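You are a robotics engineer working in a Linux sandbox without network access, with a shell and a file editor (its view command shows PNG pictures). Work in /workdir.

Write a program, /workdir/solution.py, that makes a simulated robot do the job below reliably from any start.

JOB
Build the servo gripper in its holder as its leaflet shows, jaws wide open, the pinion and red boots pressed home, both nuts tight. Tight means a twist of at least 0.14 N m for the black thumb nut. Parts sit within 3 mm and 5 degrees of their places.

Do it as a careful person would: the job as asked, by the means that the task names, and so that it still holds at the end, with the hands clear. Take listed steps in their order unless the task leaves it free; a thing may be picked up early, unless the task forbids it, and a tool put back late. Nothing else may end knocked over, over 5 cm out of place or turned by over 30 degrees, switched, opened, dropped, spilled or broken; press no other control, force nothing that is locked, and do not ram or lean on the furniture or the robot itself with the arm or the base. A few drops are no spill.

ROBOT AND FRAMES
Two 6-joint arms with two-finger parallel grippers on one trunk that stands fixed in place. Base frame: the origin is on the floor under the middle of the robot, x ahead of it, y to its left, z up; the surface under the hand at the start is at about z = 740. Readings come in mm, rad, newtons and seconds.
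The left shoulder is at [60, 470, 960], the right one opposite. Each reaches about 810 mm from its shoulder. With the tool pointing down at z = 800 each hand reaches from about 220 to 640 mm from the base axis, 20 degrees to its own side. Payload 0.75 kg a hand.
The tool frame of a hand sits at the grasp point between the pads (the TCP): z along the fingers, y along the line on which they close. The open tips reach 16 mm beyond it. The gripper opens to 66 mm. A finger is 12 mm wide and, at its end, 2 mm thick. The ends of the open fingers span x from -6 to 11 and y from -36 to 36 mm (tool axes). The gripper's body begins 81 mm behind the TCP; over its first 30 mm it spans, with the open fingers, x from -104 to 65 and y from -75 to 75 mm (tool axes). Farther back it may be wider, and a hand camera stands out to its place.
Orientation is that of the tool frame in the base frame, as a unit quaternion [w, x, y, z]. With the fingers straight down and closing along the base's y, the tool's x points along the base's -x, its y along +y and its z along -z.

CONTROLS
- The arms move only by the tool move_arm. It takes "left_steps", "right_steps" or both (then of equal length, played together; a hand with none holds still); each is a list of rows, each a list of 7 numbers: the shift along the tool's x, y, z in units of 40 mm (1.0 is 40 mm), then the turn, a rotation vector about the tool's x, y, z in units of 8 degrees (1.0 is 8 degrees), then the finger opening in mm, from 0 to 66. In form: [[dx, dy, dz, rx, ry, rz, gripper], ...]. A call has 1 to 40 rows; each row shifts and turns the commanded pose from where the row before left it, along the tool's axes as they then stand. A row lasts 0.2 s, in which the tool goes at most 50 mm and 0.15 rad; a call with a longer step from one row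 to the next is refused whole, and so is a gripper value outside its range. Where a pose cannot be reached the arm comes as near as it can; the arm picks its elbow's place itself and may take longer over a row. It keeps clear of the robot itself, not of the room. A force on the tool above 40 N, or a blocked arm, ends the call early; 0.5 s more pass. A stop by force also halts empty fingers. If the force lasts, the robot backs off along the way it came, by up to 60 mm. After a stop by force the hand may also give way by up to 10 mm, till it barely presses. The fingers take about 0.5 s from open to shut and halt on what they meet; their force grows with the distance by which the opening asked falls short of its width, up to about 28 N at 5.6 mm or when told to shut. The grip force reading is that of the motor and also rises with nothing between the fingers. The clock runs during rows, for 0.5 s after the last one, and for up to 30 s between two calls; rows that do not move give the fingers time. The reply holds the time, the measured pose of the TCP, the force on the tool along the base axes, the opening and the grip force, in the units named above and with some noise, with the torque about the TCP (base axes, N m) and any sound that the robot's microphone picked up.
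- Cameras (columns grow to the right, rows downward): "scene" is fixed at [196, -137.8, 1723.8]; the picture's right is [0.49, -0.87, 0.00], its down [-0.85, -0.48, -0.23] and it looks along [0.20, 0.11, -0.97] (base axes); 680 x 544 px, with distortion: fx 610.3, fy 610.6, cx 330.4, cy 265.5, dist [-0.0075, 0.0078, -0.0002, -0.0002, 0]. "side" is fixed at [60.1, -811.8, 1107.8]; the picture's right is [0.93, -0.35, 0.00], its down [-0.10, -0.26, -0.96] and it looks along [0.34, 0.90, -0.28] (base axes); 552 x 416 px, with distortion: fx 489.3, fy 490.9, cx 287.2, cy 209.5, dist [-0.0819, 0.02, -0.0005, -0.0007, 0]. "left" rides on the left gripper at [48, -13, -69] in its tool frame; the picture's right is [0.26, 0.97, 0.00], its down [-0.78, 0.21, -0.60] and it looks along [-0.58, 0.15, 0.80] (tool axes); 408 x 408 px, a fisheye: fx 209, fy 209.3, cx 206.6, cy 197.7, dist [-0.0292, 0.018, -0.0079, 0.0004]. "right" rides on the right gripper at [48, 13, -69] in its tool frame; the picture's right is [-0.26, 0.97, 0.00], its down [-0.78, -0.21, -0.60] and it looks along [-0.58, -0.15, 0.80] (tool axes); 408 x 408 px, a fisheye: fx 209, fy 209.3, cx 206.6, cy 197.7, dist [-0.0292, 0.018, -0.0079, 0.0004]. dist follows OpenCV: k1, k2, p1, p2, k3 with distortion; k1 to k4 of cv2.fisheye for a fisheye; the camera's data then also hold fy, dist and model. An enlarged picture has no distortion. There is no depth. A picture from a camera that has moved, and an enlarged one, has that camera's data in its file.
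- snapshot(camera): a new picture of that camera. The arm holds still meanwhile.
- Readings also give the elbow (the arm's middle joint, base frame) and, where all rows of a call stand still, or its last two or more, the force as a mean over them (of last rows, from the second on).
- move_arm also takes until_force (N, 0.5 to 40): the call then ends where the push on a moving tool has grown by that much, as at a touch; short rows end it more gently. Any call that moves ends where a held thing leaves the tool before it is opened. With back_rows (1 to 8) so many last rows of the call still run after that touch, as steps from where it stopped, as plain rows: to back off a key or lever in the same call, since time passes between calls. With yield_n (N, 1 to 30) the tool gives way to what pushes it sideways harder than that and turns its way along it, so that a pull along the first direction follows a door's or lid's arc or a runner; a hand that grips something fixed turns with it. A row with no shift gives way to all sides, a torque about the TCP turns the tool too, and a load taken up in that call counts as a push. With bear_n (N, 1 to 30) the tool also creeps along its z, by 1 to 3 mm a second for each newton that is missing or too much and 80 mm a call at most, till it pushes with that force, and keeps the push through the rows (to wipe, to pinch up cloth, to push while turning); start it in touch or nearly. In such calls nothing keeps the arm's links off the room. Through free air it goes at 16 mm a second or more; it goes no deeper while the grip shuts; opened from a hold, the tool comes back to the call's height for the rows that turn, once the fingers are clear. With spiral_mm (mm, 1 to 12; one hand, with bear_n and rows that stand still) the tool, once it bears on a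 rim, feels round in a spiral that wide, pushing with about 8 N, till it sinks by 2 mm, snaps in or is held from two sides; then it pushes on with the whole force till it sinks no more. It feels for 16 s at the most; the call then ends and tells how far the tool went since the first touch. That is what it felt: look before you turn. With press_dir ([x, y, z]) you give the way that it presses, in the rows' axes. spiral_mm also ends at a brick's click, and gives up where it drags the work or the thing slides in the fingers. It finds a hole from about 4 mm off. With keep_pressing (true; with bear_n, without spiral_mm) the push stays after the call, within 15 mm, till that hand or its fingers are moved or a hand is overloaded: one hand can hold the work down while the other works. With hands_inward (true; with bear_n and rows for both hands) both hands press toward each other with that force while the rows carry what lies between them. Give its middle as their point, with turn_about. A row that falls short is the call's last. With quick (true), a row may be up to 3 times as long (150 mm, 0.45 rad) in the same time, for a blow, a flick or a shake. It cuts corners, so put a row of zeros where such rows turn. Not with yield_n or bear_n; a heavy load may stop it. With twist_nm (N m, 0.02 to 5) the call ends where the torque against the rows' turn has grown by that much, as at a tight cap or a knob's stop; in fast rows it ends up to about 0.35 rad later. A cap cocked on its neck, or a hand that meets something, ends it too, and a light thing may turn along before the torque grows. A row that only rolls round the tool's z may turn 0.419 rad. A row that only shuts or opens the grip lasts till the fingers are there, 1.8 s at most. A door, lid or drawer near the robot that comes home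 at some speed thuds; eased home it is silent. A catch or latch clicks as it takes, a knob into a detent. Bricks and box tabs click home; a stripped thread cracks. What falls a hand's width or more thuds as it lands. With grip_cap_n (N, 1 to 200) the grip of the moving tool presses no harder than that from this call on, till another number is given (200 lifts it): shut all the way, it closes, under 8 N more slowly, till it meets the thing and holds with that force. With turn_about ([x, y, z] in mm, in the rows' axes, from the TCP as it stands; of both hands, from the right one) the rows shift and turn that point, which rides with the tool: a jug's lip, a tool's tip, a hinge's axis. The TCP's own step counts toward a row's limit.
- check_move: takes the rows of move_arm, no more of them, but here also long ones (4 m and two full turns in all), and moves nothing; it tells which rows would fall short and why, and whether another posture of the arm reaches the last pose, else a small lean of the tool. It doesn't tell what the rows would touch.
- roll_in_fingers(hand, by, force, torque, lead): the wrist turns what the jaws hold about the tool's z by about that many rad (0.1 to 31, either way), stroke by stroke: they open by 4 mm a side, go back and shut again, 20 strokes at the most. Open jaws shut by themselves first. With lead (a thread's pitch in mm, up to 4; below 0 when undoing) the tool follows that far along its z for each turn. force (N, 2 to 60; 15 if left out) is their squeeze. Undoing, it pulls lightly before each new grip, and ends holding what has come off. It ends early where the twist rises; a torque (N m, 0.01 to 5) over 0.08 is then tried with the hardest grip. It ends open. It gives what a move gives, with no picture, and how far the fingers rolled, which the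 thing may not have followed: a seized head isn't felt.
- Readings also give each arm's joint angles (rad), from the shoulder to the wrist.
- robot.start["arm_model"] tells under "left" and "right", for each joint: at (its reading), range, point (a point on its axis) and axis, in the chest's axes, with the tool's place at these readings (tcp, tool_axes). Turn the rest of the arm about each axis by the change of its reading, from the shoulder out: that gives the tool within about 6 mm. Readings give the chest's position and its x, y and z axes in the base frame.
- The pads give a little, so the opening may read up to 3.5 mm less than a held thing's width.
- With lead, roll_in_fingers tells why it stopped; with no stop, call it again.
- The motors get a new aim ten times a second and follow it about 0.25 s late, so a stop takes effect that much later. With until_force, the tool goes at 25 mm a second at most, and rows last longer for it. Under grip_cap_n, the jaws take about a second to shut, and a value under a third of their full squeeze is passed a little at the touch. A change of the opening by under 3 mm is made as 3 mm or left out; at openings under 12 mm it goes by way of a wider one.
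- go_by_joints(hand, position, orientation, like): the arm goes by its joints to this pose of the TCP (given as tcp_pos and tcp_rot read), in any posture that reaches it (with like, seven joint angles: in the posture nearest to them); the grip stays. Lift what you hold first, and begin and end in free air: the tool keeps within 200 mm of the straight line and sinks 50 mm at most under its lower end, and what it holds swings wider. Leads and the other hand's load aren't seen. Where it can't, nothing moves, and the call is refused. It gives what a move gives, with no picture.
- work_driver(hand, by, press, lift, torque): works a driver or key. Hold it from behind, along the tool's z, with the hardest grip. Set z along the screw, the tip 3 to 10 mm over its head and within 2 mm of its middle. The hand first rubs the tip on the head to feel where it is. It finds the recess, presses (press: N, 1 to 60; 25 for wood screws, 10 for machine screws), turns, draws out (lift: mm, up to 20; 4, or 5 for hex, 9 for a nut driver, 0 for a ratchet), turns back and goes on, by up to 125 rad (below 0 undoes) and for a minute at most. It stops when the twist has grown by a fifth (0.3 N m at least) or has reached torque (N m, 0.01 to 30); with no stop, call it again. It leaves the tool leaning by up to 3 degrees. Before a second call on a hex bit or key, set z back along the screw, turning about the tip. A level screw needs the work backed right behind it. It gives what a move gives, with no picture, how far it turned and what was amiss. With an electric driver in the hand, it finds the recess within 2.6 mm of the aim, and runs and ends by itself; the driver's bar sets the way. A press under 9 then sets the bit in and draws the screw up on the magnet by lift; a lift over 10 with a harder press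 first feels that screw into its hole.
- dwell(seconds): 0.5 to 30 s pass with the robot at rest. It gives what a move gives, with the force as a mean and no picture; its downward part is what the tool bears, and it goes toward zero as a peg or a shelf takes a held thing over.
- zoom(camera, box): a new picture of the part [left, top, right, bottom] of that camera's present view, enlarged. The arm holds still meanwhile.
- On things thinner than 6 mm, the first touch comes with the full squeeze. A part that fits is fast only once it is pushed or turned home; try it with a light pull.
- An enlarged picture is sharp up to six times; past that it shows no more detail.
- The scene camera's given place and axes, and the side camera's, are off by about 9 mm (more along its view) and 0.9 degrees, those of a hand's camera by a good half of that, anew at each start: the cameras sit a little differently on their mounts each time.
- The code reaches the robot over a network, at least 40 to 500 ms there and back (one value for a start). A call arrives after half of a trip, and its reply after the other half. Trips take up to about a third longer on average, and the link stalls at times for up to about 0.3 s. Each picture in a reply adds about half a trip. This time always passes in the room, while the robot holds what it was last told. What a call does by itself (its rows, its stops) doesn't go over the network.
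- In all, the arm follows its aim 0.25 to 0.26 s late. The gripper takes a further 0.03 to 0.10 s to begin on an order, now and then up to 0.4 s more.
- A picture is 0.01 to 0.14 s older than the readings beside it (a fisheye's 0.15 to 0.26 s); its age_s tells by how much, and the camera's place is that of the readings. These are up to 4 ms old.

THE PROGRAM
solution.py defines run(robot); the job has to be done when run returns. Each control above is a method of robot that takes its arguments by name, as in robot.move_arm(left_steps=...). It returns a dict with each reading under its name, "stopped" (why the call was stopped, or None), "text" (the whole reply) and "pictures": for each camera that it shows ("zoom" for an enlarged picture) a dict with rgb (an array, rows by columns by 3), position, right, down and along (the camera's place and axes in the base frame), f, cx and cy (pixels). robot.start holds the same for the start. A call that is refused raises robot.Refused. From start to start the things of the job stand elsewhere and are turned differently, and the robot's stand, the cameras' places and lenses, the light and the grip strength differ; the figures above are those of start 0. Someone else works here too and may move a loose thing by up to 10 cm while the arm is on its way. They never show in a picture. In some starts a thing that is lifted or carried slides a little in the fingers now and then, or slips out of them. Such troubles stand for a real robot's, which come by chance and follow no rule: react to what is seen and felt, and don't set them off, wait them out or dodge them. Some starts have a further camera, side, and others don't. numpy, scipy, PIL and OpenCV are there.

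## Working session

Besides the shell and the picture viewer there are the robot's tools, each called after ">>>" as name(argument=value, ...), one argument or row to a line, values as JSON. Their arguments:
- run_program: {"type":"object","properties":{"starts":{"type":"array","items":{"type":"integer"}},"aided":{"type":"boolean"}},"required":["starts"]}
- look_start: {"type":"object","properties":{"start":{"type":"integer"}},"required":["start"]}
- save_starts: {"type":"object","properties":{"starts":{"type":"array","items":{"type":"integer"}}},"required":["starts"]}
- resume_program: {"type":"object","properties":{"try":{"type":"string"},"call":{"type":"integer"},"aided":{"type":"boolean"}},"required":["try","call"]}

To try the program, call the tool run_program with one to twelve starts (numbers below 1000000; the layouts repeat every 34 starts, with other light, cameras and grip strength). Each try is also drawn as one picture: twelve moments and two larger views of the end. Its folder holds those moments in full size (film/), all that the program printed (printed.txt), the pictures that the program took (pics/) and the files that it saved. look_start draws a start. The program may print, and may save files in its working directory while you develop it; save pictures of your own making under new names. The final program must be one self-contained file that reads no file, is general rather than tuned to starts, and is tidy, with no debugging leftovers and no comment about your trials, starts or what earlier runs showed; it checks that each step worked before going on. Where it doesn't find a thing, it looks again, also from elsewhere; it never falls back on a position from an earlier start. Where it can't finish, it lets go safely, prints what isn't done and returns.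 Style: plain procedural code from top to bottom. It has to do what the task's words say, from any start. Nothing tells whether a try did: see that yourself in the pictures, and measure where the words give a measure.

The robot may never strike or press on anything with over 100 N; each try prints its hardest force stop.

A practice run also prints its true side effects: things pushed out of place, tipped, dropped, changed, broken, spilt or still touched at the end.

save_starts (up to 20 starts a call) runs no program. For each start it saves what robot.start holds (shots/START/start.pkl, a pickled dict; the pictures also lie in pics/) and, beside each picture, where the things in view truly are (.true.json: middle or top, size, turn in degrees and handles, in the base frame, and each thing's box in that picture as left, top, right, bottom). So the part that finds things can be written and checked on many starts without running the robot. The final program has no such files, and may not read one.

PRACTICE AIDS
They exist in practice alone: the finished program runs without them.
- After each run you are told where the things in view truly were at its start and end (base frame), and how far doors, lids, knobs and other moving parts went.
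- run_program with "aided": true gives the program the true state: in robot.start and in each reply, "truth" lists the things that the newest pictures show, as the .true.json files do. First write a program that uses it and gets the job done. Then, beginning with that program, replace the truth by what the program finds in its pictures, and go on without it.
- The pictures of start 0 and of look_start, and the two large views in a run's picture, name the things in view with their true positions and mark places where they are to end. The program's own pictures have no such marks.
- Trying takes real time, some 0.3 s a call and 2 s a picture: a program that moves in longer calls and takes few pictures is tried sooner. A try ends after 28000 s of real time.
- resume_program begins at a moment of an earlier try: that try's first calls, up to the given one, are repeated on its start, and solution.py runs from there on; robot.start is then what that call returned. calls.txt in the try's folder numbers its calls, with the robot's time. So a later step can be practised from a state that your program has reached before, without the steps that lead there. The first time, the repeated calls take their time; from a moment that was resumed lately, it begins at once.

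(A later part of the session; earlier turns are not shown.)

```bash
cd /workdir; cat src/m_run.py src/j_handling.py
```

```text
# ---------------------------------------------------------------------------
# The job
# ---------------------------------------------------------------------------

TRIES_PER_STEP = 12


def set_up(work):
    """Find the holder and learn each arm's offsets. Tells whether that worked."""
    if not any(find_holder(work) for _ in range(3)):
        return False
    return all(any(calibrate(work, arm) for _ in range(2)) for arm in work["arms"].values())


def move_part(work, parts, seat, detour=False):
    """Take the handiest of the parts, and build it in or set it down on its way there."""
    plans = [(plan(work, part, holder_pose(work) @ seat, detour), part) for part in parts]
    plans = [(*choice, part) for choice, part in plans if choice]
    if not plans:
        for part in parts:
            part.update(pose=None, last=None)
        return
    _, arm, grasp, spot, part = min(plans, key=lambda choice: choice[0])
    try:
        if not pick_up(work, arm, part, grasp):
            note("PICK FAILED", part["kind"], truth(part["kind"]))  #D
            part["failed"].append((arm, grasp["pose"]))
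        elif spot is not None:
            set_down(work, arm, spot)
        else:
            build_in(work, arm, seat)
            if part["state"] != "built":
                note("BUILD FAILED", part["kind"], part["state"], truth(part["kind"]))  #D
                part["failed"].append((arm, grasp["pose"]))
    except Slipped:
        note("SLIPPED", part["kind"], arm["opening"], truth(part["kind"]))  #D
        housing_touched(work)
    free_hands(work)


def fetch_early(work):
    """Bring forward each part behind the holder that will be hard to get at once more is built."""
    loose = [part for part in work["parts"] if part["state"] == "loose" and part["pose"] is not None]
    for part in loose:
        x, y, _ = middle_of(part["kind"], part["pose"]) - holder_pose(work)[:3, 3]
        if x > -20 and abs(y) < 170:
            number = max(number for number, (kind, _) in enumerate(STEPS) if kind == part["kind"])
            later = dict(work, parts=loose + [{"kind": kind, "state": "built", "seat": seat} for kind, seat in STEPS[:number]])
            cost = pick_costs(later, part).min()
            note("later", part["kind"], (round(x), round(y)), "%.1f" % cost)  #D
            if cost > TIGHT_COST + 0.5 and cost > pick_costs(work, part).min() + 2:
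                move_part(work, [part], STEPS[number][1], detour=True)
                return True
    return False


def part_in(work, kind, seat):
    """The part that is in the seat, or None. One that has dropped into it counts as built in."""
    for part in work["parts"]:
        if part["kind"] == kind and part["state"] == "loose" and part["pose"] is not None:
            if is_seated(kind, apart(kind, holder_pose(work) @ seat, part["pose"])):
                part.update(state="built", seat=seat, snapped=False, home=False)
        if part["kind"] == kind and part["state"] == "built" and np.linalg.norm((part["seat"] - seat)[:2, 3]) < 20:
            return part
    return None


def make_fast(work, part):
    """Press or screw a seated part home, or slide its jaw open. Tells whether it is as it should be."""
    if part["kind"] in ("pinion", "boot") and not part["home"]:
        part["home"] = push_home(work, part)
        return part["home"]
    if part["kind"] == "nut":
        return tighten(work, part, 3)
    return part["kind"] != "rack" or keep_open(work, part)


def do_step(work, kind, seat):
    """One step of the leaflet. Tells whether it is done."""
    for attempt in range(TRIES_PER_STEP):
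        if part_in(work, kind, seat) is None:
            picture = survey(work)
            if attempt == 0:
                work["before"] = picture
            if kind == "boot":
                find_jaw(work, seat)
            if attempt < 4 and kind in ("servo", "rack") and fetch_early(work):
                continue
            check_survey(work, DEV["truth"]) if attempt == 0 and kind == "servo" else None  #D
        seat = seat_now(work, kind, seat)
        if part_in(work, kind, seat) is None:
            move_part(work, [part for part in work["parts"] if part["kind"] == kind and part["state"] == "loose"
                             and part["pose"] is not None], seat)
        part = part_in(work, kind, seat)
        if part is not None and make_fast(work, part):
            return True
    return False


def built(work, kind):
    return [part for part in work["parts"] if part["kind"] == kind and part["state"] == "built"]


def build(work):
    """Follow the leaflet. Gives what is not done, or None."""
    if not set_up(work):
        return "nothing is built: the holder was not found, or the hands' cameras could not make it out"
    for number, (kind, seat) in enumerate(STEPS):
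        if not do_step(work, kind, seat):
            return "not built in: " + ", ".join(kind for kind, _ in STEPS[number:])
        note("STEP", kind, truth(kind), truth("holder"))  #D
        checkpoint(work, "done " + kind)  #D
        if kind == "nut" and len(built(work, "nut")) == 2:
            first = min(built(work, "nut"), key=lambda part: np.linalg.norm(part["seat"][:3, 3] - STEPS[number - 1][1][:3, 3]))
            if not any(tighten(work, first, 2) for _ in range(2)):
                return "a nut is not tight, and the boots are not on"
    if not all([keep_open(work, part) for part in built(work, "boot")]):
        return "a jaw is not wide open"
    return None


def run(robot):
    work = start_work(robot)
    work["parts"] = [{"kind": kind, "state": "loose", "pose": None, "last": None, "failed": [], "height": 6.0}
                     for kind, _ in STEPS]
    try:
        undone = build(work)
    except robot.Refused as refusal:
        undone = "stopped, since the robot refused a move: %s" % refusal
    free_hands(work)
    make_room(work)
    print(undone or "The gripper is built.")
# ---------------------------------------------------------------------------
# Taking parts and setting them down
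# ---------------------------------------------------------------------------

LOOK_HEIGHT = 45.0

# The shifts and turns of the tool frame in which a part can slide between the pads.
ALONG_PADS = np.array([1, 0, 1, 0, 1, 0])

# The hardest squeeze for each kind, in newtons. A rubber boot has to stay open for its post.
SQUEEZE = {kind: 200 for kind in HOLDS} | {"boot": 9}


def look_in_hand(work, arm, mm, degrees):
    """Find how the part sits in the fingers, searching farther if it has slid. Tells whether it was found."""
    kind, before = arm["holds"]["kind"], arm["in hand"]
    tool, best = inverse(true_mount(work, arm)), {"found": 0.0}
    pivot = tool @ shift(TIP)
    about_up = (true_tool(work, arm)[2, :3] if arm["grasp"]["use"] == "askew" else np.zeros(3)) * 15 * DEG
    for mm, degrees, turns in ((mm, degrees, 1), (7, 9, 5)):
        view = take_view(work, arm["hand"], apply(true_tool(work, arm) @ before, SHAPES[kind]["corners"]), 3 + 2 * mm)
        starts = [np.eye(4)] + [turn(axis * k) for axis in (np.array([0, degrees * DEG, 0]), about_up)
                                for k in range(-turns, turns + 1) if k and axis.any()]
        screens = hand_screens(work, view, load=False) + placed(inverse(true_camera(work, view)) @ holder_pose(work), built_bodies(work))
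        fit = locate(view, [(SHAPES[kind], tool @ before)], pivot,
                     spread([mm, 0.8, mm], [1.0 + 8 * about_up.any(), 2 * degrees, 1.0 + 8 * about_up.any()]), screens,
                     [about(pivot, start) for start in starts], 2.5 * mm, keep=2 + turns)
        note("in hand", "found %.2f n %d" % (fit["found"], fit["count"]), six(from_six(fit["six"])))  #D
        sketch(view, "in hand", [(SHAPES[kind], fit["motion"] @ tool @ before)], screens)  #D
        if fit["count"] > 20 and fit["found"] > best["found"] + 0.04:
            best = fit
        if best["found"] > max(1.3 * EDGES_NEEDED[kind], 0.8 * arm["best found"]):
            break
    if best["found"] < max(EDGES_NEEDED[kind], 0.55 * arm["best found"]):
        return False
    arm["in hand"], arm["best found"] = about(shift(TIP), from_six(best["six"])) @ before, best["found"]
    return True


def grasp_pose(work, arm, part, grasp):
    """Where the tool has to be for the grasp and how far it may open; or None, if the grasp does not work there."""
    bodies = obstacles(work, but=part)
    choices = [(*best_hold(work, arm, part["kind"], part["pose"], grasp, bodies, gap - 1, lenient=True), gap, more)
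               for gap, more in ((APPROACH_GAP, 0), (TIGHT_GAP, TIGHT_COST))]
    cost, pose, gap, _ = min(choices, key=lambda choice: choice[0] + choice[3])
    if cost > 29:
        return None
    part["pose"] = pose
    return pose @ grasp["pose"], min(grasp["width"] + 2 * gap, WIDE_OPEN)


def grip(work, arm, kind):
    """Shut the fingers on a part. Gives their opening."""
    set_grip(work, arm, 0, 2, grip_cap_n=SQUEEZE[kind])
    for _ in range(3 if SQUEEZE[kind] < 28 else 0):
        before = arm["opening"]
        if before - set_grip(work, arm, 0, 2) < 0.6:
            break
    return arm["opening"]


def hover_over(work, arm, part, grasp):
    """Bring the hand over a loose part and look where it lies now. Gives the grasp's pose and opening, or None."""
    approach = grasp_pose(work, arm, part, grasp)
    for _ in range(3):
        if approach is None:
            break
        travel(work, arm, lifted(approach[0], LOOK_HEIGHT), WIDE_OPEN)
        off = look_at_part(work, arm["hand"], part, 5, 8)
        if off is not None and off > 2:
            off = look_at_part(work, arm["hand"], part, 1.5, 3)
        if off is None:
            lose(part)
            break
        approach = grasp_pose(work, arm, part, grasp)
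        if approach is not None and np.linalg.norm(miss(work, arm, approach[0])[1]) < 35 * DEG:
            return approach
    return None


def squared_up(in_hand):
    """A box that is gripped askew turns till its nearest face lies against a pad."""
    normal = max([*in_hand[:3, :3].T, *-in_hand[:3, :3].T], key=lambda normal: normal[1])
    return about(shift(TIP), turn(unit(np.cross(normal, [0, 1, 0])) * np.arccos(min(normal[1], 1)))) @ in_hand


def pick_up(work, arm, part, grasp):
    """Take a loose part and lift it off the table. Tells whether it is seen in the fingers."""
    make_room(work, arm)
    approach = hover_over(work, arm, part, grasp)
    if approach is None:
        return False
    pose, opening = approach
    glide(work, arm, lifted(pose, 24), 6.0, grip=opening)
    if settle(work, arm, pose, (14, 5, 0)):
        look_at_part(work, arm["hand"], part, 1.5, 3)
        width = grip(work, arm, part["kind"])
        note("gripped", width, grasp["width"], truth(part["kind"]))  #D
        if max(grasp["width"] * (1 if grasp["use"] == "build" else 0.6) - 5.5, 0.3) < width < grasp["width"] + 1.5:
            slip = to_six(inverse(true_tool(work, arm) @ shift(TIP)) @ part["pose"] @ grasp["pose"] @ shift(TIP))
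            note("slip", six(from_six(slip)))  #D
            in_hand = about(shift(TIP), from_six(slip * ALONG_PADS)) @ inverse(grasp["pose"])
            arm.update({"holds": part, "width": width, "grasp": grasp, "best found": 0.0,
                        "in hand": squared_up(in_hand) if width < grasp["width"] - 4 else in_hand})
            part["state"] = "held"
            glide(work, arm, lifted(true_tool(work, arm), 25), 6.0)
            return look_in_hand(work, arm, 1.0, 1.5)
        set_grip(work, arm, opening)
    glide(work, arm, within_reach(arm, lifted(true_tool(work, arm), 30)), 8.0)
    lose(part)
    return False


def carrying_to(arm, pose):
    """Where the tool has to be for the held part to have this pose."""
    return pose @ inverse(arm["in hand"])


def hold_for(work, arm, pose):
    """The cost of having the held part at a pose, and the pose, turned as its symmetry allows and as the hand needs it.

    The hold counts as the planned one unless the part has slid in the fingers.
    """
    grasp = arm["grasp"]
    slid = to_six(inverse(grasp["pose"] @ shift(TIP)) @ inverse(arm["in hand"]) @ shift(TIP))
    if np.linalg.norm(slid[[3, 5]]) < 11 * DEG:
        slid = slid * ALONG_PADS
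    if np.linalg.norm(slid[:3]) > 5.5 or np.linalg.norm(slid[3:]) > 5 * DEG:
        grasp = dict(grasp, pose=grasp["pose"] @ about(shift(TIP), from_six(slid)))
    return best_hold(work, arm, arm["holds"]["kind"], pose, grasp, obstacles(work), RELEASE_GAP - 1, lenient=True)


def let_go(work, arm, width):
    """Open the fingers a little and draw them off upward."""
    ease_off(work, arm)
    start = true_tool(work, arm)
    set_grip(work, arm, min(width + 2 * RELEASE_GAP + 2, WIDE_OPEN), grip_cap_n=200)
    note("opened", miss(work, arm, start)[0].round(1), arm["force"].round())  #D
    arm.update(holds=None, bound=False)
    nudge(work, arm, lifted(start, 8))
    glide(work, arm, within_reach(arm, lifted(start, 40)), 8.0)


def any_spot(work, arm):
    """The best pose on the free mat for the part as it is held."""
    part = arm["holds"]
    as_taken = shift(-part["pose"][:3, 3]) @ part["pose"]
    choices = [(hold_for(work, arm, spot)[0] + 8 * (rest is as_taken), spot) for place in free_places(work, part)[:6]
               for rest in [*RESTS[part["kind"]], as_taken] for spot in lying_at(work, part["kind"], place, [rest], 30)]
    return min(choices, key=lambda choice: choice[0], default=(0, part["pose"]))[1]


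def lower_onto(work, arm, spot, seen):
    """Lower the held part onto a spot of the table. Tells whether it got there or met something on the way."""
    pose = carrying_to(arm, spot)
    lowest = apply(pose, np.vstack([HAND_CORNERS, finger_points(arm["width"])]))[:, 2].min()
    pose = lifted(pose, max(0.0, table_height(work) + 1 - lowest))
    if seen:
        sink(work, arm, pose, (14, 4))
    arm["bound"] = True
    sink(work, arm, pose, (-2.5,) if seen else np.arange(25.5, -3, -4))
    return arm["force"][2] > 7 or miss(work, arm, pose)[0][2] > -5


def set_down(work, arm, spot=None):
    """Stand the held part on the table; by touch alone, if it is not seen in the fingers."""
    part = arm["holds"]
    for tries_left in (3, 2, 1, 0):
        if spot is None or hold_for(work, arm, spot)[0] > 29:
            spot = any_spot(work, arm)
        spot = hold_for(work, arm, spot)[1]
        travel(work, arm, lifted(carrying_to(arm, spot), 30))
        seen = look_in_hand(work, arm, 2.5, 4)
        if tries_left > 1 and hold_for(work, arm, spot)[0] > 29:
            continue
        if lower_onto(work, arm, spot, seen) or not tries_left:
            break
        note("SET DOWN SHORT", six(spot))  #D
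        work["shunned"].append(middle_of(part["kind"], spot)[:2])
        arm["bound"], spot = False, None
    let_go(work, arm, max(arm["width"], arm["grasp"]["width"] - 1))
    part.update(state="loose", pose=spot)
    if not seen or look_at_part(work, arm["hand"], part, 3, 6) is None:
        lose(part)


def free_hands(work):
    """After a slip or a failed try: set down what the fingers still pinch, and go clear."""
    for arm in work["arms"].values():
        while arm["holds"]:
            part, arm["width"] = arm["holds"], 0.0
            try:
                ease_off(work, arm)
                arm["bound"] = False
                if set_grip(work, arm, 0, 3) > 1.0:
                    arm["width"] = arm["opening"]
                    glide(work, arm, within_reach(arm, lifted(true_tool(work, arm), 25)), 6.0)
                    set_down(work, arm)
                else:
                    arm["holds"] = None
                    lose(part)
            except Slipped:
                continue
        arm["bound"] = False
        rise(work, arm)
```

```bash
cd /workdir; cat src/h_planning.py
```

```text
# ---------------------------------------------------------------------------
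# Planning: which hand takes a part, and how, so that it can also build it in
# ---------------------------------------------------------------------------

# For each kind: the turns about its z that leave it the same, and the ways that it can be set down (as it comes, first).
SYMMETRY = {"holder": 1, "servo": 1, "plate": 2, "pinion": 24, "rack": 1, "cover": 2, "nut": 24, "boot": 2}
RESTS = {kind: [np.eye(4)] for kind in SYMMETRY}
RESTS["servo"] += [turn_x(np.pi / 2), turn_x(-np.pi / 2)]
RESTS["pinion"] += [turn_y(np.pi / 2)]
RESTS["nut"] += [turn_y(np.pi / 2)]
RESTS["boot"] = [turn_y(-np.pi / 2), turn_x(np.pi / 2), np.eye(4)]

APPROACH_GAP, TIGHT_GAP, RELEASE_GAP = 6.0, 3.5, 3.0
TIGHT_COST, DETOUR_COST = 4.0, 4.0
LIMIT_MARGINS = np.array([0.16, 0.045, 0.16, 0.16, 0.16, 0.16])

# How far ahead of the shoulder the wrist and the hand keep clear of the robot's body.
WRIST_AHEAD, HAND_AHEAD = 160.0, 100.0

# Where the fingertips may take a part to build it in: x, y, the z of their lowest corner,
# the heading across the closing line, the width, and a cost.
HOLDS = {
    "servo": [(x, 0, 25, 0, 20, 0.04 * abs(x)) for x in (-8, 0, 10)] + [(0, 0, 29.5, 90, 40, 2.0)],
    "plate": [(x, 0, 6.2, 0, 49.2, 0.04 * x) for x in (0, 8, 21, 30)] + [(48.2, 0, 5.5, 90, 3.5, 3.5)]
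             + [(0, STUD_Y, 5.5, heading, 16, 2 + abs(heading - 90) / 25) for heading in (70, 90, 110)],
    "pinion": [(0, 0, 15, 0, 12, 0)],
    "rack": [(0, 0, 23, 0, 16, 0), (0, 0, 23, 90, 12, 0.2), (0, 0, 36, 0, 16, 1), (0, 0, 36, 90, 12, 1.2)],
    "cover": [(0, y, 2.2, 90, 36, 0.04 * y) for y in (0, 12, 20, 27)],
    "nut": [(0, 0, 7, 0, 21.4, 0)],
    "boot": [(0, 0, 10, 0, 22.5, 0), (0, 0, 10, 90, 18.5, 0.3)],
}

# Where a part may be pinched from any side just to move it: the point, the closing axis and the width.
PINCHES = {
    "servo": [((0, 0, 34), "x", 40), ((0, 0, 11), "x", 40), ((0, 0, 17), "y", 20), ((8, 0, 17), "z", 35)],
    "plate": [((42, y, 2), "z", 4) for y in (-33, 33)] + [((25, 37, 2), "z", 4), ((-25, 37, 2), "z", 4)],
    "pinion": [((0, 0, 19), "y", 12), ((0, 0, 8), "y", 25), ((0, 0, 12.5), "z", 25)],
    "rack": [((0, 0, z), axis, width) for z in (25, 42) for axis, width in (("x", 12), ("y", 16))]
            + [((-25, 16, 4), "y", 9), ((-25, 16, 4), "z", 8)],
    "cover": [((0, y, 4), "x", 36) for y in (0, 25)] + [((11, 15, 4), "z", 8), ((0, 36, 4), "z", 8)],
    "nut": [((0, 0, 11), "y", 21.4), ((0, 0, 8), "z", 16)],
    "boot": [((0, 0, 12), "x", 18.5), ((0, 0, 12), "y", 22.5), ((0, 0, 12), "z", 23.7)],
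}
CLOSING_ALONG = {"x": turn_z(np.pi / 2), "y": np.eye(4), "z": turn_x(np.pi / 2)}


def grasps_in(frame, holds, leans, use="build"):
    """Poses of the tool in the part's frame, each with the width that it grips, a cost and its use."""
    grasps = []
    for x, y, z, heading, width, cost in holds:
        for lean in leans * DEG:
            place = frame @ shift(x, y, z + np.cos(lean) + 5.1 * abs(np.sin(lean)))
            for flipped in (False, True):
                pose = place @ tool_along(heading * DEG, lean, flipped) @ shift(-TIP)
                grasps.append({"pose": pose, "width": width, "cost": cost + (lean / 0.7) ** 2, "use": use})
    return grasps


def askew_grasps(frame, x, z, length, width):
    """Grasps at any heading on a box, which may turn as they shut."""
    holds = [(x, 0, z, a, width * abs(np.cos(a * DEG)) + length * abs(np.sin(a * DEG)), 3.0)
             for a in range(0, 180, 10) if a % 90]
    return grasps_in(frame, holds, np.arange(-50, 51, 10), "askew")


def grasps_for(kind):
    grasps = grasps_in(np.eye(4), HOLDS[kind], np.arange(0 if SYMMETRY[kind] > 2 else -70, 71, 5))
    for (point, axis, width), angle, roll in itertools.product(PINCHES[kind], np.arange(0, 360, 10) * DEG, (0, np.pi)):
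        pose = shift(point) @ CLOSING_ALONG[axis] @ turn_y(angle) @ turn_z(roll) @ shift(2 * UP - TIP)
        grasps.append({"pose": pose, "width": width, "cost": 1.5, "use": "move"})
    if kind == "boot":
        grasps += askew_grasps(turn_y(np.pi / 2), -12, -3, 23.7, 22.5)
    if kind == "rack":
        grasps += askew_grasps(np.eye(4), 0, 36, 12, 16)
    return grasps


GRASPS = {kind: grasps_for(kind) for kind in HOLDS}
TURNS = {kind: np.array([turn_z(2 * np.pi * k / count) for k in range(count)]) for kind, count in SYMMETRY.items()}


def posture_cost(arm, pose, lenient=False):
    """How near a pose, or each of an array of them, takes the arm to its limits; infinite beyond them."""
    joints, wrist = joints_for(arm, pose), wrist_of(arm, pose)
    reach, bend = np.linalg.norm(wrist, axis=-1), joints[..., 4]
    room = (np.minimum(joints - arm["limits"][:, 0], arm["limits"][:, 1] - joints) / LIMIT_MARGINS).min(axis=-1)
    hand = (pose[..., 0, :3] @ HAND_CORNERS.T).min(axis=-1) + pose[..., 0, 3] - arm["shoulder"][0]
    from_body = np.minimum(wrist[..., 0] - WRIST_AHEAD, hand - HAND_AHEAD)
    works = (room > 0.2) & (reach < UPPER_ARM + FOREARM - 1) & (from_body > -15)
    if not lenient:
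        works &= (room > 1) & (reach < SAFE_REACH + 6) & (from_body > 0) & (bend > 0.25) & (np.abs(joints[..., 3]) < 1.8)
    excess = np.maximum([(reach - 550) / 28, (0.6 - bend) / 0.3, (3 - room) / 1.5, (25 - from_body) / 20], 0)
    return np.where(works, np.sum(excess ** 2, axis=0), np.inf)


def obstacles(work, but=None, fixtures=True):
    """Everything that stands on the table, as bodies in the room."""
    return placed(holder_pose(work), built_bodies(work, but)) + loose_bodies(work, but) + (work["fixtures"] if fixtures else [])


def clearance(bodies, points, enough):
    """The least distance of the points from the bodies, up to what is enough."""
    least = enough
    for shape, pose in bodies:
        own = (points - pose[:3, 3]) @ pose[:3, :3]
        near = np.all((own > shape["low"] - enough) & (own < shape["high"] + enough), axis=1)
        if near.any():
            least = min(least, depth_outside(shape["solids"], own[near]).min())
    return least


def swept(points, heights):
    return np.vstack([points + height * UP for height in heights])


def crowding_cost(work, bodies, own, pose, opening):
    """How near the hand comes to things on its way down to the pose; infinite where it would touch."""
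    over_table = apply(pose, HAND_CORNERS)[:, 2].min() - table_height(work)
    if over_table < 10 or abs(pose[2, 1]) > 0.75:
        return np.inf
    fingers = swept(apply(pose, finger_points(opening)), (0, 5, 11, 25))
    if fingers[:, 2].min() < table_height(work) + 0.5 or clearance([own], fingers, 2) < 1.2:
        return np.inf
    finger_room = clearance(bodies, fingers, 5)
    hand_room = clearance(bodies + [own], swept(apply(pose, HAND_POINTS), (0, 30)), 25) if finger_room > 0.9 else 0
    if hand_room < 9:
        return np.inf
    return (((25 - hand_room) / 12) ** 2 + ((5 - finger_room) / 3.5) ** 2
            + (max(60 - over_table, 0) / 35) ** 2 + (pose[2, 1] / 0.3) ** 2)


def best_hold(work, arm, kind, pose, grasp, bodies, gap, lenient=False):
    """The cheapest way to hold a part at a pose by a grasp: its cost, and the pose as it is then turned.

    Lenient, it gives the least bad one where a planned hold has just ceased to work.
    """
    turned = pose @ TURNS[kind]
    tools = turned @ grasp["pose"]
    costs, best = posture_cost(arm, tools, lenient), (np.inf, pose)
    for k in np.argsort(costs):
        if costs[k] >= best[0]:
            break
        crowding = crowding_cost(work, bodies, (SHAPES[kind], pose), tools[k], grasp["width"] + 2 * gap)
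        cost = costs[k] + (min(crowding, 30) if lenient else crowding)
        best = (cost, turned[k]) if cost < best[0] else best
    return best


def centre_of(kind):
    return (SHAPES[kind]["low"] + SHAPES[kind]["high"]) / 2


def middle_of(kind, pose):
    return apply(pose, centre_of(kind))


def apart(kind, pose, other):
    """The shift and the turn from one pose of a part to another, as small as its symmetry lets them be."""
    turned = inverse(pose) @ other @ TURNS[kind]
    return to_six(turned[np.argmax(np.trace(turned, axis1=1, axis2=2))])


def resting(work, kind, pose):
    """The pose, moved up or down onto the table."""
    return lifted(pose, table_height(work) - apply(pose, SHAPES[kind]["corners"])[:, 2].min())


def laid_flat(work, kind, pose):
    """The pose, set level on the table if it nearly lies so on one of its sides; else None."""
    normals = hull_planes(apply(pose, SHAPES[kind]["corners"]))[:, :3]
    own_axes = np.vstack([pose[:3, :3].T, -pose[:3, :3].T])
    for sides in (own_axes, normals):
        down = sides[np.argmin(sides[:, 2])]
        level = about(shift(middle_of(kind, pose)), turn(np.cross(UP, down))) @ pose
        if down[2] < -np.cos(6 * DEG) and abs(resting(work, kind, level)[2, 3] - level[2, 3]) < 3.5:
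            return resting(work, kind, level)
    return None


def lying_at(work, kind, place, rests, step):
    """Poses of a part that rests with its middle over a place, turned by every step of so many degrees."""
    poses = []
    for rest in rests:
        period = 360 / SYMMETRY[kind] if abs(rest[2, 2]) > 0.99 else 360
        for angle in np.arange(0, period if period > 30 else 1, step) * DEG:
            poses.append(resting(work, kind, shift(*place[:2], 0) @ turn_z(angle) @ rest @ shift(-centre_of(kind))))
    return poses


def free_places(work, part):
    """Patches of the mat that have room for the part, the best first."""
    bodies, corners = obstacles(work, but=part), SHAPES[part["kind"]]["corners"] - centre_of(part["kind"])
    radius = max(np.linalg.norm(apply(rest, corners)[:, :2], axis=1).max() for rest in RESTS[part["kind"]])
    places = []
    for x, y in itertools.product(np.arange(*REACHED[:2], 15), np.arange(*REACHED[2:], 15)):
        if mat_room(work, x, y) > radius + 8 and all(np.hypot(x - a, y - b) > 45 for a, b in work["shunned"]):
            column = np.array([[x, y, table_height(work) + z] for z in (3, 12)])
            room = clearance(bodies, column, radius + 35) - radius
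            places += [(0.08 * np.hypot(x - 340, y) - room, x, y)] if room > 10 else []
    chosen = []
    for _, x, y in sorted(places):
        if len(chosen) < 12 and all(np.hypot(x - a, y - b) > 50 for a, b in chosen):
            chosen.append((x, y))
    return chosen


def hold_costs(work, part, pose, gap, uses, lenient=False):
    """For each arm in turn, the cost of each grasp with the part at a pose."""
    bodies = obstacles(work, but=part)
    costs = np.array([best_hold(work, arm, part["kind"], pose, grasp, bodies, gap, lenient)[0] if grasp["use"] in uses else np.inf
                      for arm in work["arms"].values() for grasp in GRASPS[part["kind"]]])
    return np.where(costs < 29, costs, np.inf)


def pick_costs(work, part):
    """The hold costs of a part where it lies; where it is hard to get at, also with less room than is usual."""
    as_it_came = abs((part["pose"] @ inverse(RESTS[part["kind"]][0]))[2, 2]) > 0.99
    uses = ("build", "move", "askew") if as_it_came else ("build", "move")
    costs = hold_costs(work, part, part["pose"], APPROACH_GAP, uses)
    if costs.min() > TIGHT_COST + 1:
        costs = np.minimum(costs, hold_costs(work, part, part["pose"], TIGHT_GAP, uses, lenient=True) + TIGHT_COST)
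    return costs


def spot_costs(work, part):
    """Poses in which to set the part down, and for each the hold costs as if nothing stood near it."""
    kind, grasps = part["kind"], GRASPS[part["kind"]]
    tools = TURNS[kind][:, None] @ np.array([grasp["pose"] for grasp in grasps])
    places, spots, costs = free_places(work, part), [], []
    for index, rest in enumerate(RESTS[kind]):
        own = (SHAPES[kind], resting(work, kind, rest))
        alone = np.array([[crowding_cost(work, [], own, own[1] @ tool, grasp["width"] + 2 * APPROACH_GAP)
                           for tool, grasp in zip(row, grasps)] for row in tools]) + 2.0 * (index > 0)
        works = alone < np.inf
        for spot in (spot for place in places for spot in lying_at(work, kind, place, [rest], 30)):
            each = np.array([alone] * len(HANDS))
            each[:, works] += [posture_cost(arm, spot @ tools[works]) for arm in work["arms"].values()]
            spots.append(spot)
            costs.append(each.min(axis=1).ravel())
    return spots, np.array(costs)


def cheapest_route(at_part, at_spots, at_seat, for_moving):
    """The cost of the cheapest way to the seat, its first hold, and its pairs of spot and hold on the way."""
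    holding, lying = [at_seat], []
    for _ in range(3):
        lying.append((at_spots + holding[-1]).min(axis=1))
        holding.append((at_spots + lying[-1][:, None]).min(axis=0) + for_moving)
    totals = at_part + np.array(holding)
    stops, first = np.unravel_index(np.argmin(totals), totals.shape)
    route, hold = [], first
    for left in reversed(range(stops)):
        spot = np.argmin(at_spots[:, hold] + lying[left])
        route.append((spot, hold))
        hold = np.argmin(at_spots[spot] + holding[left])
        route.append((spot, hold))
    return totals.min(), first, route


def plan(work, part, seat, detour=False):
    """The next move of a part: cost, arm, grasp and the spot to set it down (None: its seat). None if there is no way."""
    holds = list(itertools.product(work["arms"].values(), GRASPS[part["kind"]]))
    own = np.array([grasp["cost"] + 2.5 * sum(arm is other and np.abs(grasp["pose"] - failed)[:3, :3].max() < 0.3
                                            for other, failed in part["failed"]) for arm, grasp in holds])
    at_part, at_seat = pick_costs(work, part), hold_costs(work, part, seat, RELEASE_GAP, ("build",)) + own
    if at_seat.min() == np.inf:
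        at_seat = hold_costs(work, part, seat, RELEASE_GAP, ("build",), lenient=True) + own
    direct = at_part + at_seat + 100 * detour
    best = (direct.min(), *holds[np.argmin(direct)], None)
    if at_seat.min() + DETOUR_COST < best[0] and at_part.min() < np.inf:
        spots, at_spots = spot_costs(work, part)
        bodies, checked = obstacles(work, but=part), set()
        for _ in range(300 if spots else 0):
            cost, first, route = cheapest_route(at_part, at_spots, at_seat, DETOUR_COST + own / 2)
            if detour and not route:
                at_seat = np.where(np.arange(len(holds)) == first, np.inf, at_seat)
                continue
            if cost >= best[0] - 0.7:
                break
            for spot, hold in set(route) - checked:
                arm, grasp = holds[hold]
                more = max(best_hold(work, arm, part["kind"], spots[spot], grasp, bodies, APPROACH_GAP)[0] - at_spots[spot, hold], 0)
                at_spots[spot, hold] += more
                cost += more
            checked |= set(route)
            if cost < best[0]:
                best = (cost, *holds[first], spots[route[0][0]])
                legs = len(route) // 2  #D
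    note("plan", part["kind"], "part %.1f seat %.1f direct %.1f best %.1f" % (at_part.min(), at_seat.min(), direct.min(), best[0]), best[1]["hand"], best[2]["use"], describe(best[2]), None if best[3] is None else (legs, six(best[3])))  #D
    return best if best[0] < 100 else None
```

```bash
cd /workdir; cat src/i_survey.py
```

```text
# ---------------------------------------------------------------------------
# Finding things on the table by their colours and outlines
# ---------------------------------------------------------------------------

# Logarithms of red over green, blue over green and brightness, each against the green mat's.
TONES = {"mat": (0, 0, 0), "shade": (0, 0, -0.45), "board": (-0.35, -0.12, -0.35), "tape": (0.3, -0.62, 0.05),
         "blue": (-0.28, 0.66, -0.5), "yellow": (0.35, -1.1, -0.05), "orange": (0.65, -0.52, -0.33), "red": (1.2, 0, -0.55),
         "black": (0.08, 0.04, -1.1), "dark": (0.13, 0.1, -0.55), "grey": (0.15, 0.12, -0.1), "white": (0.17, 0.08, 0.35)}
MAT = ["mat", "shade"]
COLOURS = {"holder": ["white", "grey", "dark", "black"], "servo": ["black", "dark"], "plate": ["blue"], "pinion": ["orange"],
           "rack": ["white", "grey"], "cover": ["yellow", "tape"], "nut": ["black", "dark"], "boot": ["red"]}
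REACHED = (200, 800, -420, 420)
MAP_STEP = 2.0

# The share of a kind's edges that a picture has to show; a nut's knurled rim is not in its shape.
EDGES_NEEDED = {kind: 0.33 for kind in SHAPES} | {"nut": 0.22}

# Views of the holder that show up an arm's offsets: lean, swing and roll of the tool in degrees, and distance.
CALIBRATION_VIEWS = [(10, 0, 0, 125), (20, 35, 60, 105), (40, 20, 140, 115), (15, -20, 20, 90),
                     (25, -35, -65, 110), (35, -10, -140, 90)]


def viewing_pose(work, arm, target, lean, swing, roll, distance):
    """A pose in free air with the target ahead of the fingers; it leans as much more as the reach needs."""
    heading = np.arctan2(*(target - arm["shoulder"])[1::-1])
    for more in range(0, 60, 5):
        pose = tool_along(heading + swing * DEG * (1 - more / 80), (lean + more) * DEG) @ turn_z(roll * DEG)
        pose = shift(target) @ pose @ shift(15, 0, -distance)
        pose = lifted(pose, max(0.0, travel_height(work) + 12 - lowest_point(arm, pose)))
        if posture_cost(arm, pose) < 3:
            return pose
    return None


def go_and_look(work, target, swing, distance):
    """Bring the nearer hand to where it sees the target. Gives its camera, or None."""
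    for arm in sorted(work["arms"].values(), key=lambda arm: np.linalg.norm(target - arm["shoulder"])):
        for lean in (25, 5):
            pose = viewing_pose(work, arm, target, lean, swing, 0, distance)
            if pose is not None:
                make_room(work, arm)
                travel(work, arm, pose, WIDE_OPEN)
                return arm["hand"]
    return None


def calibrate(work, arm):
    """Learn the offsets of an arm's joints and camera. Tells whether enough views were good."""
    make_room(work, arm)
    surprises, fingers = [], False
    for angles in CALIBRATION_VIEWS:
        pose = viewing_pose(work, arm, apply(holder_pose(work), [0, 0, 35]), *angles)
        if pose is None:
            continue
        travel(work, arm, pose, WIDE_OPEN)
        fingers = fingers or look_at_fingers(work, arm)
        fit = look_at_housing(work, arm["hand"])
        surprises += [fit["surprise"]] if fit["good"] else []
    note("calibrated", arm["hand"], len(surprises), known(work, arm["hand"] + " base"), known(work, "holder"), known(work, arm["hand"] + " joints") / DEG, six(from_six(known(work, arm["hand"]))))  #D
    if not fingers or len(surprises) < 4:
        return False
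    arm["looseness"] = np.clip(arm["looseness"] * np.sqrt(np.mean(surprises[1:]) / 3), 0.7, 5)
    note("looseness", arm["looseness"])  #D
    return True


def mark_colours(view):
    """Give each pixel of a view the name of the nearest tone."""
    rgb = view["rgb"] + 4
    green = (rgb[..., 1] > 1.08 * rgb[..., 0]) & (rgb[..., 1] > 1.04 * rgb[..., 2]) & (rgb[..., 1] > 60)
    logs = np.log(rgb / (np.median(rgb[green], axis=0) if green.mean() > 0.02 else rgb.mean() * np.array([0.93, 1.12, 0.96])))
    tones = np.dstack([logs[..., 0] - logs[..., 1], logs[..., 2] - logs[..., 1], logs.mean(axis=2)])
    view["colours"] = np.argmin([np.sum(((tones - tone) * [1, 1, 0.35]) ** 2, axis=2) for tone in TONES.values()], axis=0)
    return view


def coloured(view, names):
    return np.isin(view["colours"], [list(TONES).index(name) for name in names])


def without(view, mask):
    """The view with bare mat in place of what the mask covers."""
    return dict(view, colours=np.where(mask, list(TONES).index("mat"), view["colours"]))


def on_level(view, camera, pixel, height):
    """The point of the room at that height which a pixel shows."""
    ray = camera[:3, :3] @ [*((pixel - view["centre"]) / view["f"]), 1]
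    return camera[:3, 3] + ray * (height - camera[2, 3]) / ray[2]


def paint(image, view, bodies, corner=(0, 0), scale=1.0):
    """Fill the outlines of bodies that are given in the camera's frame."""
    for shape, pose in bodies:
        for corners in shape["pieces"]:
            pixels = (project(view, apply(pose, corners)) - corner) * scale
            cv2.fillConvexPoly(image, cv2.convexHull(np.round(np.clip(pixels, -3000, 3000) * 16).astype(np.int32)), 1, shift=4)
    return image


def covered_by(work, view, bodies, grow=0):
    """The pixels of a view that bodies of the room cover, and so many more all round."""
    mask = paint(np.zeros(view["rgb"].shape[:2], np.uint8), view, placed(inverse(true_camera(work, view)), bodies))
    return cv2.dilate(mask, np.ones((2 * grow + 1,) * 2)) > 0


def shapes_of(kind):
    return [SHAPES["holder"], SHAPES["housing"]] if kind == "holder" else [SHAPES[kind]]


def scan(work, view, kind, poses, radius, grain):
    """Slide each pose by up to radius mm to where its outline is full of the kind's colour and stands free.

    The poses share one middle. Gives pairs of score and pose, the best first.
    """
    camera, middle = true_camera(work, view), middle_of(kind, poses[0])
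    to_camera = inverse(camera)
    seen = apply(to_camera, middle)
    if seen[2] < 40:
        return []
    scale = seen[2] / view["f"] / grain
    half = int((max(np.linalg.norm(shape["corners"] - centre_of(kind), axis=1).max() for shape in shapes_of(kind)) * 1.2 + 6) / grain)
    span = int(radius / grain)
    grid = np.dstack(np.meshgrid(*[np.arange(-half - span, half + span + 1) / scale] * 2)) + project(view, seen)
    inside = np.all((grid >= 0) & (grid < view["size"]), axis=2)
    own, other = (sample(mask.astype(np.float32), grid) * inside for mask in (coloured(view, COLOURS[kind]), ~coloured(view, MAT)))
    if own.sum() * grain ** 2 < 100:
        return []
    around, matches = (0.7 * own + 0.3 * other).astype(np.float32), []
    for pose in poses:
        mask = paint(np.zeros((2 * half + 1,) * 2, np.float32), view, [(shape, to_camera @ pose) for shape in shapes_of(kind)],
                     project(view, seen) - half / scale, scale)
        ring = cv2.dilate(mask, np.ones((int(10 / grain) | 1,) * 2)) - mask
        score = (cv2.matchTemplate(own.astype(np.float32), mask / (mask.sum() + 1), cv2.TM_CCORR)
                 - cv2.matchTemplate(around, ring / (ring.sum() + 1), cv2.TM_CCORR))
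        _, best, _, place = cv2.minMaxLoc(score)
        target = on_level(view, camera, project(view, seen) + (np.array(place) - span) / scale, middle[2])
        matches.append((best, shift(target - middle) @ pose))
    return sorted(matches, key=lambda match: -match[0])


def candidates(work, view, kind, centre, radius):
    """The likeliest places of a kind within the radius of the centre, short of the leaflet with its pictures."""
    matches, count = [], int(np.ceil(radius / 55))
    for offset in itertools.product((np.arange(count) - (count - 1) / 2) * 110, repeat=2):
        if np.hypot(*offset) < radius + 40 and centre[0] + offset[0] < work["leaflet"] + 40:
            matches += scan(work, view, kind, lying_at(work, kind, centre[:2] + offset, RESTS[kind][:1], 15), 80, 2.0)[:1]
    chosen = []
    for score, pose in sorted(matches, key=lambda match: -match[0]):
        middle = middle_of(kind, pose)
        in_range = np.hypot(*(middle - centre)[:2]) < radius and middle[0] < work["leaflet"]
        if in_range and all(np.linalg.norm(middle - other) > 20 for _, other in chosen):
            chosen.append((score, middle))
    note("candidates", kind, [("%.2f" % s, p[:2].round()) for s, p in chosen[:4]])  #D
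    return [middle for score, middle in chosen[:3] if score > max(0.12, chosen[0][0] - 0.25)]


def any_side_down(kind):
    """Turns that put each side of a part, and each direction in between, downward."""
    turns = []
    for tilt in np.arange(0, 181, 15 if SYMMETRY[kind] > 2 else 22.5) * DEG:
        count = 1 if SYMMETRY[kind] > 2 or np.sin(tilt) < 0.1 else 4 * int(1.3 + 3 * np.sin(tilt)) // SYMMETRY[kind]
        turns += [turn_y(tilt) @ turn_z(2 * np.pi * k / count / SYMMETRY[kind]) for k in range(count)]
    return turns


def marks_seen(view, bodies, screens):
    """How much of the marks on the bodies a view shows; that tells their ends apart."""
    edges = seen_edges(view, [(dict(shape, edges=shape["marks"], rounds=[]), pose) for shape, pose in bodies], screens)
    return match_edges(view, *edge_pixels(view, edges), 1.5)[1].mean() if len(edges) > 5 else 0.0


def close_view(work, camera, kind, middles):
    """An enlarged picture that holds a thing of that kind at any of these places, and the camera's pose for it."""
    reach = np.linalg.norm(SHAPES[kind]["high"] - SHAPES[kind]["low"]) / 2 + 22
    view = take_view(work, camera, np.vstack([middle + reach * np.vstack([np.eye(3), -np.eye(3)]) for middle in middles]), 0)
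    return dict(view, eye=true_camera(work, view), screens=hand_screens(work, view))


def fit_guess(view, kind, guess, bodies, starts=None):
    """Refine a guess of a thing's pose by a view, and add to its score how well it fits."""
    to_camera, pivot = inverse(view["eye"]), shift(middle_of(kind, guess["pose"]))
    own, screens = [(shape, to_camera @ guess["pose"]) for shape in shapes_of(kind)], view["screens"] + placed(to_camera, bodies)
    if starts:
        fit = locate(view, own, to_camera @ pivot, guess["doubt"], screens, [about(to_camera, start) for start in starts], 4.0, 2)
    else:
        fit = fit_edges(view, own, to_camera @ pivot, guess["doubt"], screens)
    score = (fit["found"] + 0.4 * marks_seen(view, placed(fit["motion"], own), screens)) * min(1.0, fit["count"] / 40)
    return {"pose": about(pivot, from_six(fit["six"])) @ guess["pose"], "score": guess["score"] + score,
            "doubt": np.linalg.inv(np.linalg.inv(guess["doubt"]) + fit["information"]) + spread(1.0, 1.5)}


def fit_matches(view, kind, matches, most, degrees):
    """Guesses of a thing's pose, from so many of the best matches that are turned differently."""
    guesses, tried = [], []
    for score, pose in sorted(matches, key=lambda match: -match[0] - 0.05 * (np.abs(match[1][2, :3]).max() > 0.99)):
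        if len(tried) < most and all(np.linalg.norm(apart(kind, pose, other)[3:]) > 25 * DEG for other in tried):
            tried.append(pose)
            guesses.append(fit_guess(view, kind, {"pose": pose, "doubt": spread([2.5, 2.5, 1.5], degrees), "score": score}, []))
    return guesses


def examine(work, camera, kind, middle, tumbled):
    """Look closely at what may be a thing of that kind. Gives guesses of its pose, the best first.

    One that has not tumbled lies on the table as it came.
    """
    make_room(work, work["arms"].get(camera))
    view = mark_colours(close_view(work, camera, kind, [middle]))
    matches = scan(work, view, kind, lying_at(work, kind, middle, RESTS[kind][:1], 7.5), 24 if tumbled else 14, 0.8)
    guesses = fit_matches(view, kind, matches, 5, [0.3, 0.3, 5])
    if tumbled:
        poses = lying_at(work, kind, middle, any_side_down(kind), 15)
        matches = scan(work, view, kind, poses, 24, 1.2)
        if np.linalg.norm((middle - holder_pose(work)[:3, 3])[:2]) < 120:
            rise_by = shift((view["eye"][:3, 3] - middle) * 55 / (view["eye"][2, 3] - middle[2]))
            matches += scan(work, view, kind, [rise_by @ pose for pose in poses], 24, 1.2)
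        guesses += fit_matches(view, kind, matches, 36, 10)
    guesses.sort(key=lambda guess: -guess["score"])
    note("examine", kind, tumbled, [("%.2f" % g["score"], six(g["pose"])) for g in guesses[:3]])  #D
    if guesses: sketch(view, "examine %s %.2f" % (kind, guesses[0]["score"]), [(shape, inverse(view["eye"]) @ guesses[0]["pose"]) for shape in shapes_of(kind)])  #D
    return [dict(guess, view=view) for guess in guesses]


def cross_examine(work, part, guesses, tumbled):
    """Choose among guesses of a part's pose, and find how high it lies, by two views of a hand. Gives the pose, or None."""
    kind, bodies = part["kind"], obstacles(work, but=part, fixtures=False)
    first, middle = guesses[0]["view"], middle_of(kind, guesses[0]["pose"])
    ray = (first["eye"][:3, 3] - middle) / (first["eye"][2, 3] - middle[2])
    top = travel_height(work) + 10 if np.linalg.norm((middle - holder_pose(work)[:3, 3])[:2]) < 120 else table_height(work) + 40
    ends = [middle + ray * (height - middle[2]) for height in (table_height(work), top)]
    views = []
    for swing in (-40, 40):
        camera = go_and_look(work, np.mean(ends, axis=0), swing, 105)
        views += [close_view(work, camera, kind, ends)] if camera else []
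    results = []
    for guess in guesses[:12]:
        low = resting(work, kind, guess["pose"])[2, 3] - guess["pose"][2, 3]
        heights = np.arange(low, top - middle_of(kind, guess["pose"])[2], 6) if tumbled else [low]
        along = np.concatenate([ray, np.zeros(3)]) * (40 if tumbled else 1)
        trials = []
        for order in itertools.permutations(views):
            trial = dict(guess, doubt=guess["doubt"] + np.outer(along, along))
            for view in order:
                starts = [shift(ray * height) for height in heights] if view is order[0] else None
                trial = fit_guess(view, kind, trial, bodies, starts)
            trials.append(trial)
        results.append(max(trials, key=lambda trial: trial["score"]))
    results.sort(key=lambda result: -result["score"])
    note("cross", kind, len(views), [("%.2f" % g["score"], six(g["pose"])) for g in results[:3]], truth(kind))  #D
    for view in [first] + views: sketch(view, "cross %s %.2f" % (kind, results[0]["score"]), [(SHAPES[kind], inverse(view["eye"]) @ results[0]["pose"])])  #D
    if DEV["sketch"]: pickle.dump((dict(work, robot=None), part, guesses, views, tumbled), open("dbg/cross_%d.pkl" % DEV["n"], "wb")) if tumbled else None  #D
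    return results[0]["pose"] if results[0]["score"] > 0.7 + 0.3 * len(views) else None


def search(work, view, part, centre, radius, tumbled):
    """The pose of a missing part within the radius of the centre, or None."""
    kind = part["kind"]
    places = [examine(work, view["camera"], kind, middle, tumbled) for middle in candidates(work, view, kind, centre, radius)]
    guesses = max([guesses for guesses in places if guesses], key=lambda guesses: guesses[0]["score"], default=[{"score": 0}])
    if guesses[0]["score"] < (0.5 if tumbled else 1.2):
        return None
    pose = cross_examine(work, part, guesses, tumbled) if tumbled or kind == "boot" else guesses[0]["pose"]
    flat = None if pose is None else laid_flat(work, kind, pose)
    return pose if flat is None else flat


def look_at_part(work, camera, part, mm, degrees):
    """Find a loose part about where it is thought to lie. Gives how far it was from there, or None."""
    kind, flat = part["kind"], laid_flat(work, part["kind"], part["pose"])
    pose = part["pose"] if flat is None else flat
    view = take_view(work, camera, apply(pose, SHAPES[kind]["corners"]), 4 + 2 * mm)
    middle = shift(middle_of(kind, pose))
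    screens = hand_screens(work, view) + placed(inverse(true_camera(work, view)), obstacles(work, but=part, fixtures=False))
    doubt = spread(min(mm, 2.5), min(degrees, 5)) if flat is None else spread([mm, mm, 0.8], [0.3, 0.3, degrees])
    fit = refine(work, view, [(SHAPES[kind], inverse(middle) @ pose)],
                 lambda estimate: inverse(true_camera(work, view, estimate)) @ middle, doubt, screens, EDGES_NEEDED[kind])
    if not fit["good"]:
        return None
    eye = true_camera(work, view)
    seen = eye @ fit["seen"]
    if flat is not None:
        seen = shift(on_level(view, eye, project(view, fit["seen"][:3, 3]), middle[2, 3])) @ turn_z(yaw_of(seen))
    note("part", kind, flat is not None, six(inverse(middle) @ seen))  #D
    part["pose"] = seen @ inverse(middle) @ pose
    return np.linalg.norm(to_six(inverse(middle) @ seen) * [1, 1, 1, 20, 20, 20])


def overview(work):
    """The scene camera's whole view, with the arms out of it."""
    make_room(work)
    return mark_colours(take_view(work, "scene"))


def find_holder(work):
    """Tells whether the holder with its housing was found."""
    view = overview(work)
    for middle in candidates(work, view, "holder", np.array([520, 0, 0]), 320):
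        for guess in examine(work, "scene", "holder", middle, False)[:1]:
            if guess["score"] > 1.0:
                work["estimate"][UNKNOWNS["holder"]] = [*guess["pose"][:2, 3], TABLE_HEIGHT, yaw_of(guess["pose"])]
                if look_at_housing(work, "scene")["good"]:
                    return True
    return False


def solid_body(corners):
    corners = np.asarray(corners, float)
    return make_shape([{"corners": corners, "edges": segment(corners[0], corners[1])}]), np.eye(4)


def from_above(work, view, names):
    """For a grid over the table: where a view shows these colours."""
    x0, x1, y0, y1 = REACHED
    x, y = np.meshgrid(np.arange(x0, x1, MAP_STEP), np.arange(y0, y1, MAP_STEP), indexing="ij")
    pixels = project(view, apply(inverse(true_camera(work, view)), np.dstack([x, y, 0 * x + table_height(work)])))
    return (sample(coloured(view, names).astype(np.float32), pixels) > 0.5) & np.all((pixels >= 0) & (pixels < view["size"]), axis=2)


def leaflet_foot(work, view):
    """How far ahead the leaflet stands on the table, behind the holder."""
    sheet = cv2.morphologyEx(np.uint8(from_above(work, view, ["white"])), cv2.MORPH_OPEN, np.ones((14, 14)))
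    x = REACHED[0] + MAP_STEP * np.nonzero(sheet)[0]
    x = x[x > known(work, "holder")[0] + 90]
    return np.percentile(x, 1) if len(x) > 300 else np.inf


def map_table(work, view):
    """From a view without the kit: the free mat, and what else stands there as rough solids."""
    (x0, _, y0, y1), table = REACHED, table_height(work)
    shown, mat, yellow, white = (from_above(work, view, names) for names in (TONES, MAT, ["yellow", "tape"], ["white"]))
    tape = cv2.dilate(yellow.astype(np.uint8), np.ones((3, 3))) > cv2.morphologyEx(np.uint8(~mat), cv2.MORPH_OPEN, np.ones((9, 9)))
    taken = cv2.morphologyEx(np.uint8(~(mat | tape) | ~shown), cv2.MORPH_OPEN, np.ones((3, 3)))
    work["mat room"] = cv2.distanceTransform(np.pad(1 - taken, 1), cv2.DIST_L2, 5)[1:-1, 1:-1] * MAP_STEP
    top = cv2.convexHull(np.argwhere(work["mat room"] > 12)[:, ::-1].astype(np.int32))
    taken *= cv2.fillConvexPoly(np.zeros_like(taken), top, 1)
    work["fixtures"] = []
    for contour in cv2.findContours(taken, cv2.RETR_EXTERNAL, cv2.CHAIN_APPROX_NONE)[0]:
        blob = cv2.drawContours(np.zeros_like(taken), [contour], -1, 1, -1)
        width = 2 * MAP_STEP * cv2.distanceTransform(blob, cv2.DIST_L2, 5).max()
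        is_label = width < 32 and white[blob > 0].mean() > 0.3 and blob.sum() * MAP_STEP ** 2 > 2.5 * width ** 2
        if width > 10 and not is_label and white[blob > 0].sum() * MAP_STEP ** 2 < 8000:
            polygon = cv2.boxPoints(cv2.minAreaRect(contour))[:, ::-1] * MAP_STEP + [x0, y0]
            work["fixtures"].append(solid_body(raised(polygon, table, table + min(85, 1.6 * width))))
    if work["leaflet"] < np.inf:
        profile = ((0, 0), (90, 0), (90, 280))
        work["fixtures"].append(solid_body([[work["leaflet"] + back, y, table + up] for y in (y0, y1) for back, up in profile]))
    if DEV["sketch"]: cv2.imwrite("dbg/map_%d.png" % DEV["n"], np.uint8(np.dstack([taken * 255, np.minimum(work["mat room"] * 4, 255), white * 255]))[::-1, ::-1])  #D
    note("fixtures", work["leaflet"], [((s["low"] + s["high"])[:2] / 2 - known(work, "holder")[:2]).round() for s, _ in work["fixtures"] if s["high"][1] > known(work, "holder")[1] - 225])  #D


def mat_room(work, x, y):
    """How far a place is from the mat's edge and from things that are not of the kit."""
    row, column = int((x - REACHED[0]) / MAP_STEP), int((y - REACHED[2]) / MAP_STEP)
    rows, columns = work["mat room"].shape
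    return work["mat room"][row, column] if 0 <= row < rows and 0 <= column < columns else 0.0


def changes(picture, before):
    """Where a picture differs from an earlier one of the same camera."""
    ratio = np.log((picture + 12) / (before + 12))
    differs = np.abs(ratio - np.median(ratio, axis=(0, 1))).max(axis=2) > 0.14
    return cv2.dilate(cv2.morphologyEx(np.uint8(differs), cv2.MORPH_OPEN, np.ones((3, 3))), np.ones((3, 3))) > 0


def lose(part):
    """The part is not where it was thought to be, and may lie any way up."""
    part.update(state="loose", pose=None, last=part["last"] if part["pose"] is None else part["pose"])


def find_part(work, view, changed, part):
    """The pose of a missing part: where the table has changed, else anywhere on it, else from the hands."""
    kind, centre = part["kind"], holder_pose(work)[:3, 3]
    known_bodies, pose = obstacles(work, fixtures=False), None
    if part["last"] is not None:
        alike = [body for body in known_bodies if any(body[0] is SHAPES[other] for other in HOLDS if COLOURS[other] == COLOURS[kind])]
        likely = (changed | covered_by(work, view, [(SHAPES[kind], part["last"])], 5)) & ~covered_by(work, view, alike, 1)
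        pose = search(work, without(view, ~likely), part, centre, 380, True)
    if pose is None:
        pose = search(work, without(view, covered_by(work, view, known_bodies, 2)), part, centre, 380, False)
    for offset in ((90, 0), (0, 120), (0, -120), (-150, 90), (-150, -110)):
        camera = go_and_look(work, centre + [*offset, 0], 0, 170) if pose is None else None
        if camera:
            near = mark_colours(take_view(work, camera))
            hidden = known_bodies + placed(true_camera(work, near), hand_screens(work, near))
            pose = search(work, without(near, covered_by(work, near, hidden, 3)), part, centre + [*offset, 0], 150, True)
    return pose


def survey(work):
    """Look the table over, and find each loose part that is not where it was. Gives the scene camera's picture."""
    view = overview(work)
    look_at_housing(work, "scene")
    work["leaflet"] = leaflet_foot(work, view)
    changed = changes(view["rgb"], view["rgb"] if work["before"] is None else work["before"])
    loose = [part for part in work["parts"] if part["state"] == "loose"]
    for part in loose:
        if part["pose"] is not None and changed[covered_by(work, view, [(SHAPES[part["kind"]], part["pose"])])].mean() > 0.15:
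            if look_at_part(work, "scene", part, 1.5, 2) is None:
                lose(part)
    for part in loose:
        if part["pose"] is None:
            part["pose"] = find_part(work, view, changed, part)
    map_table(work, without(view, covered_by(work, view, obstacles(work, fixtures=False), 2)))
    return view["rgb"]
```

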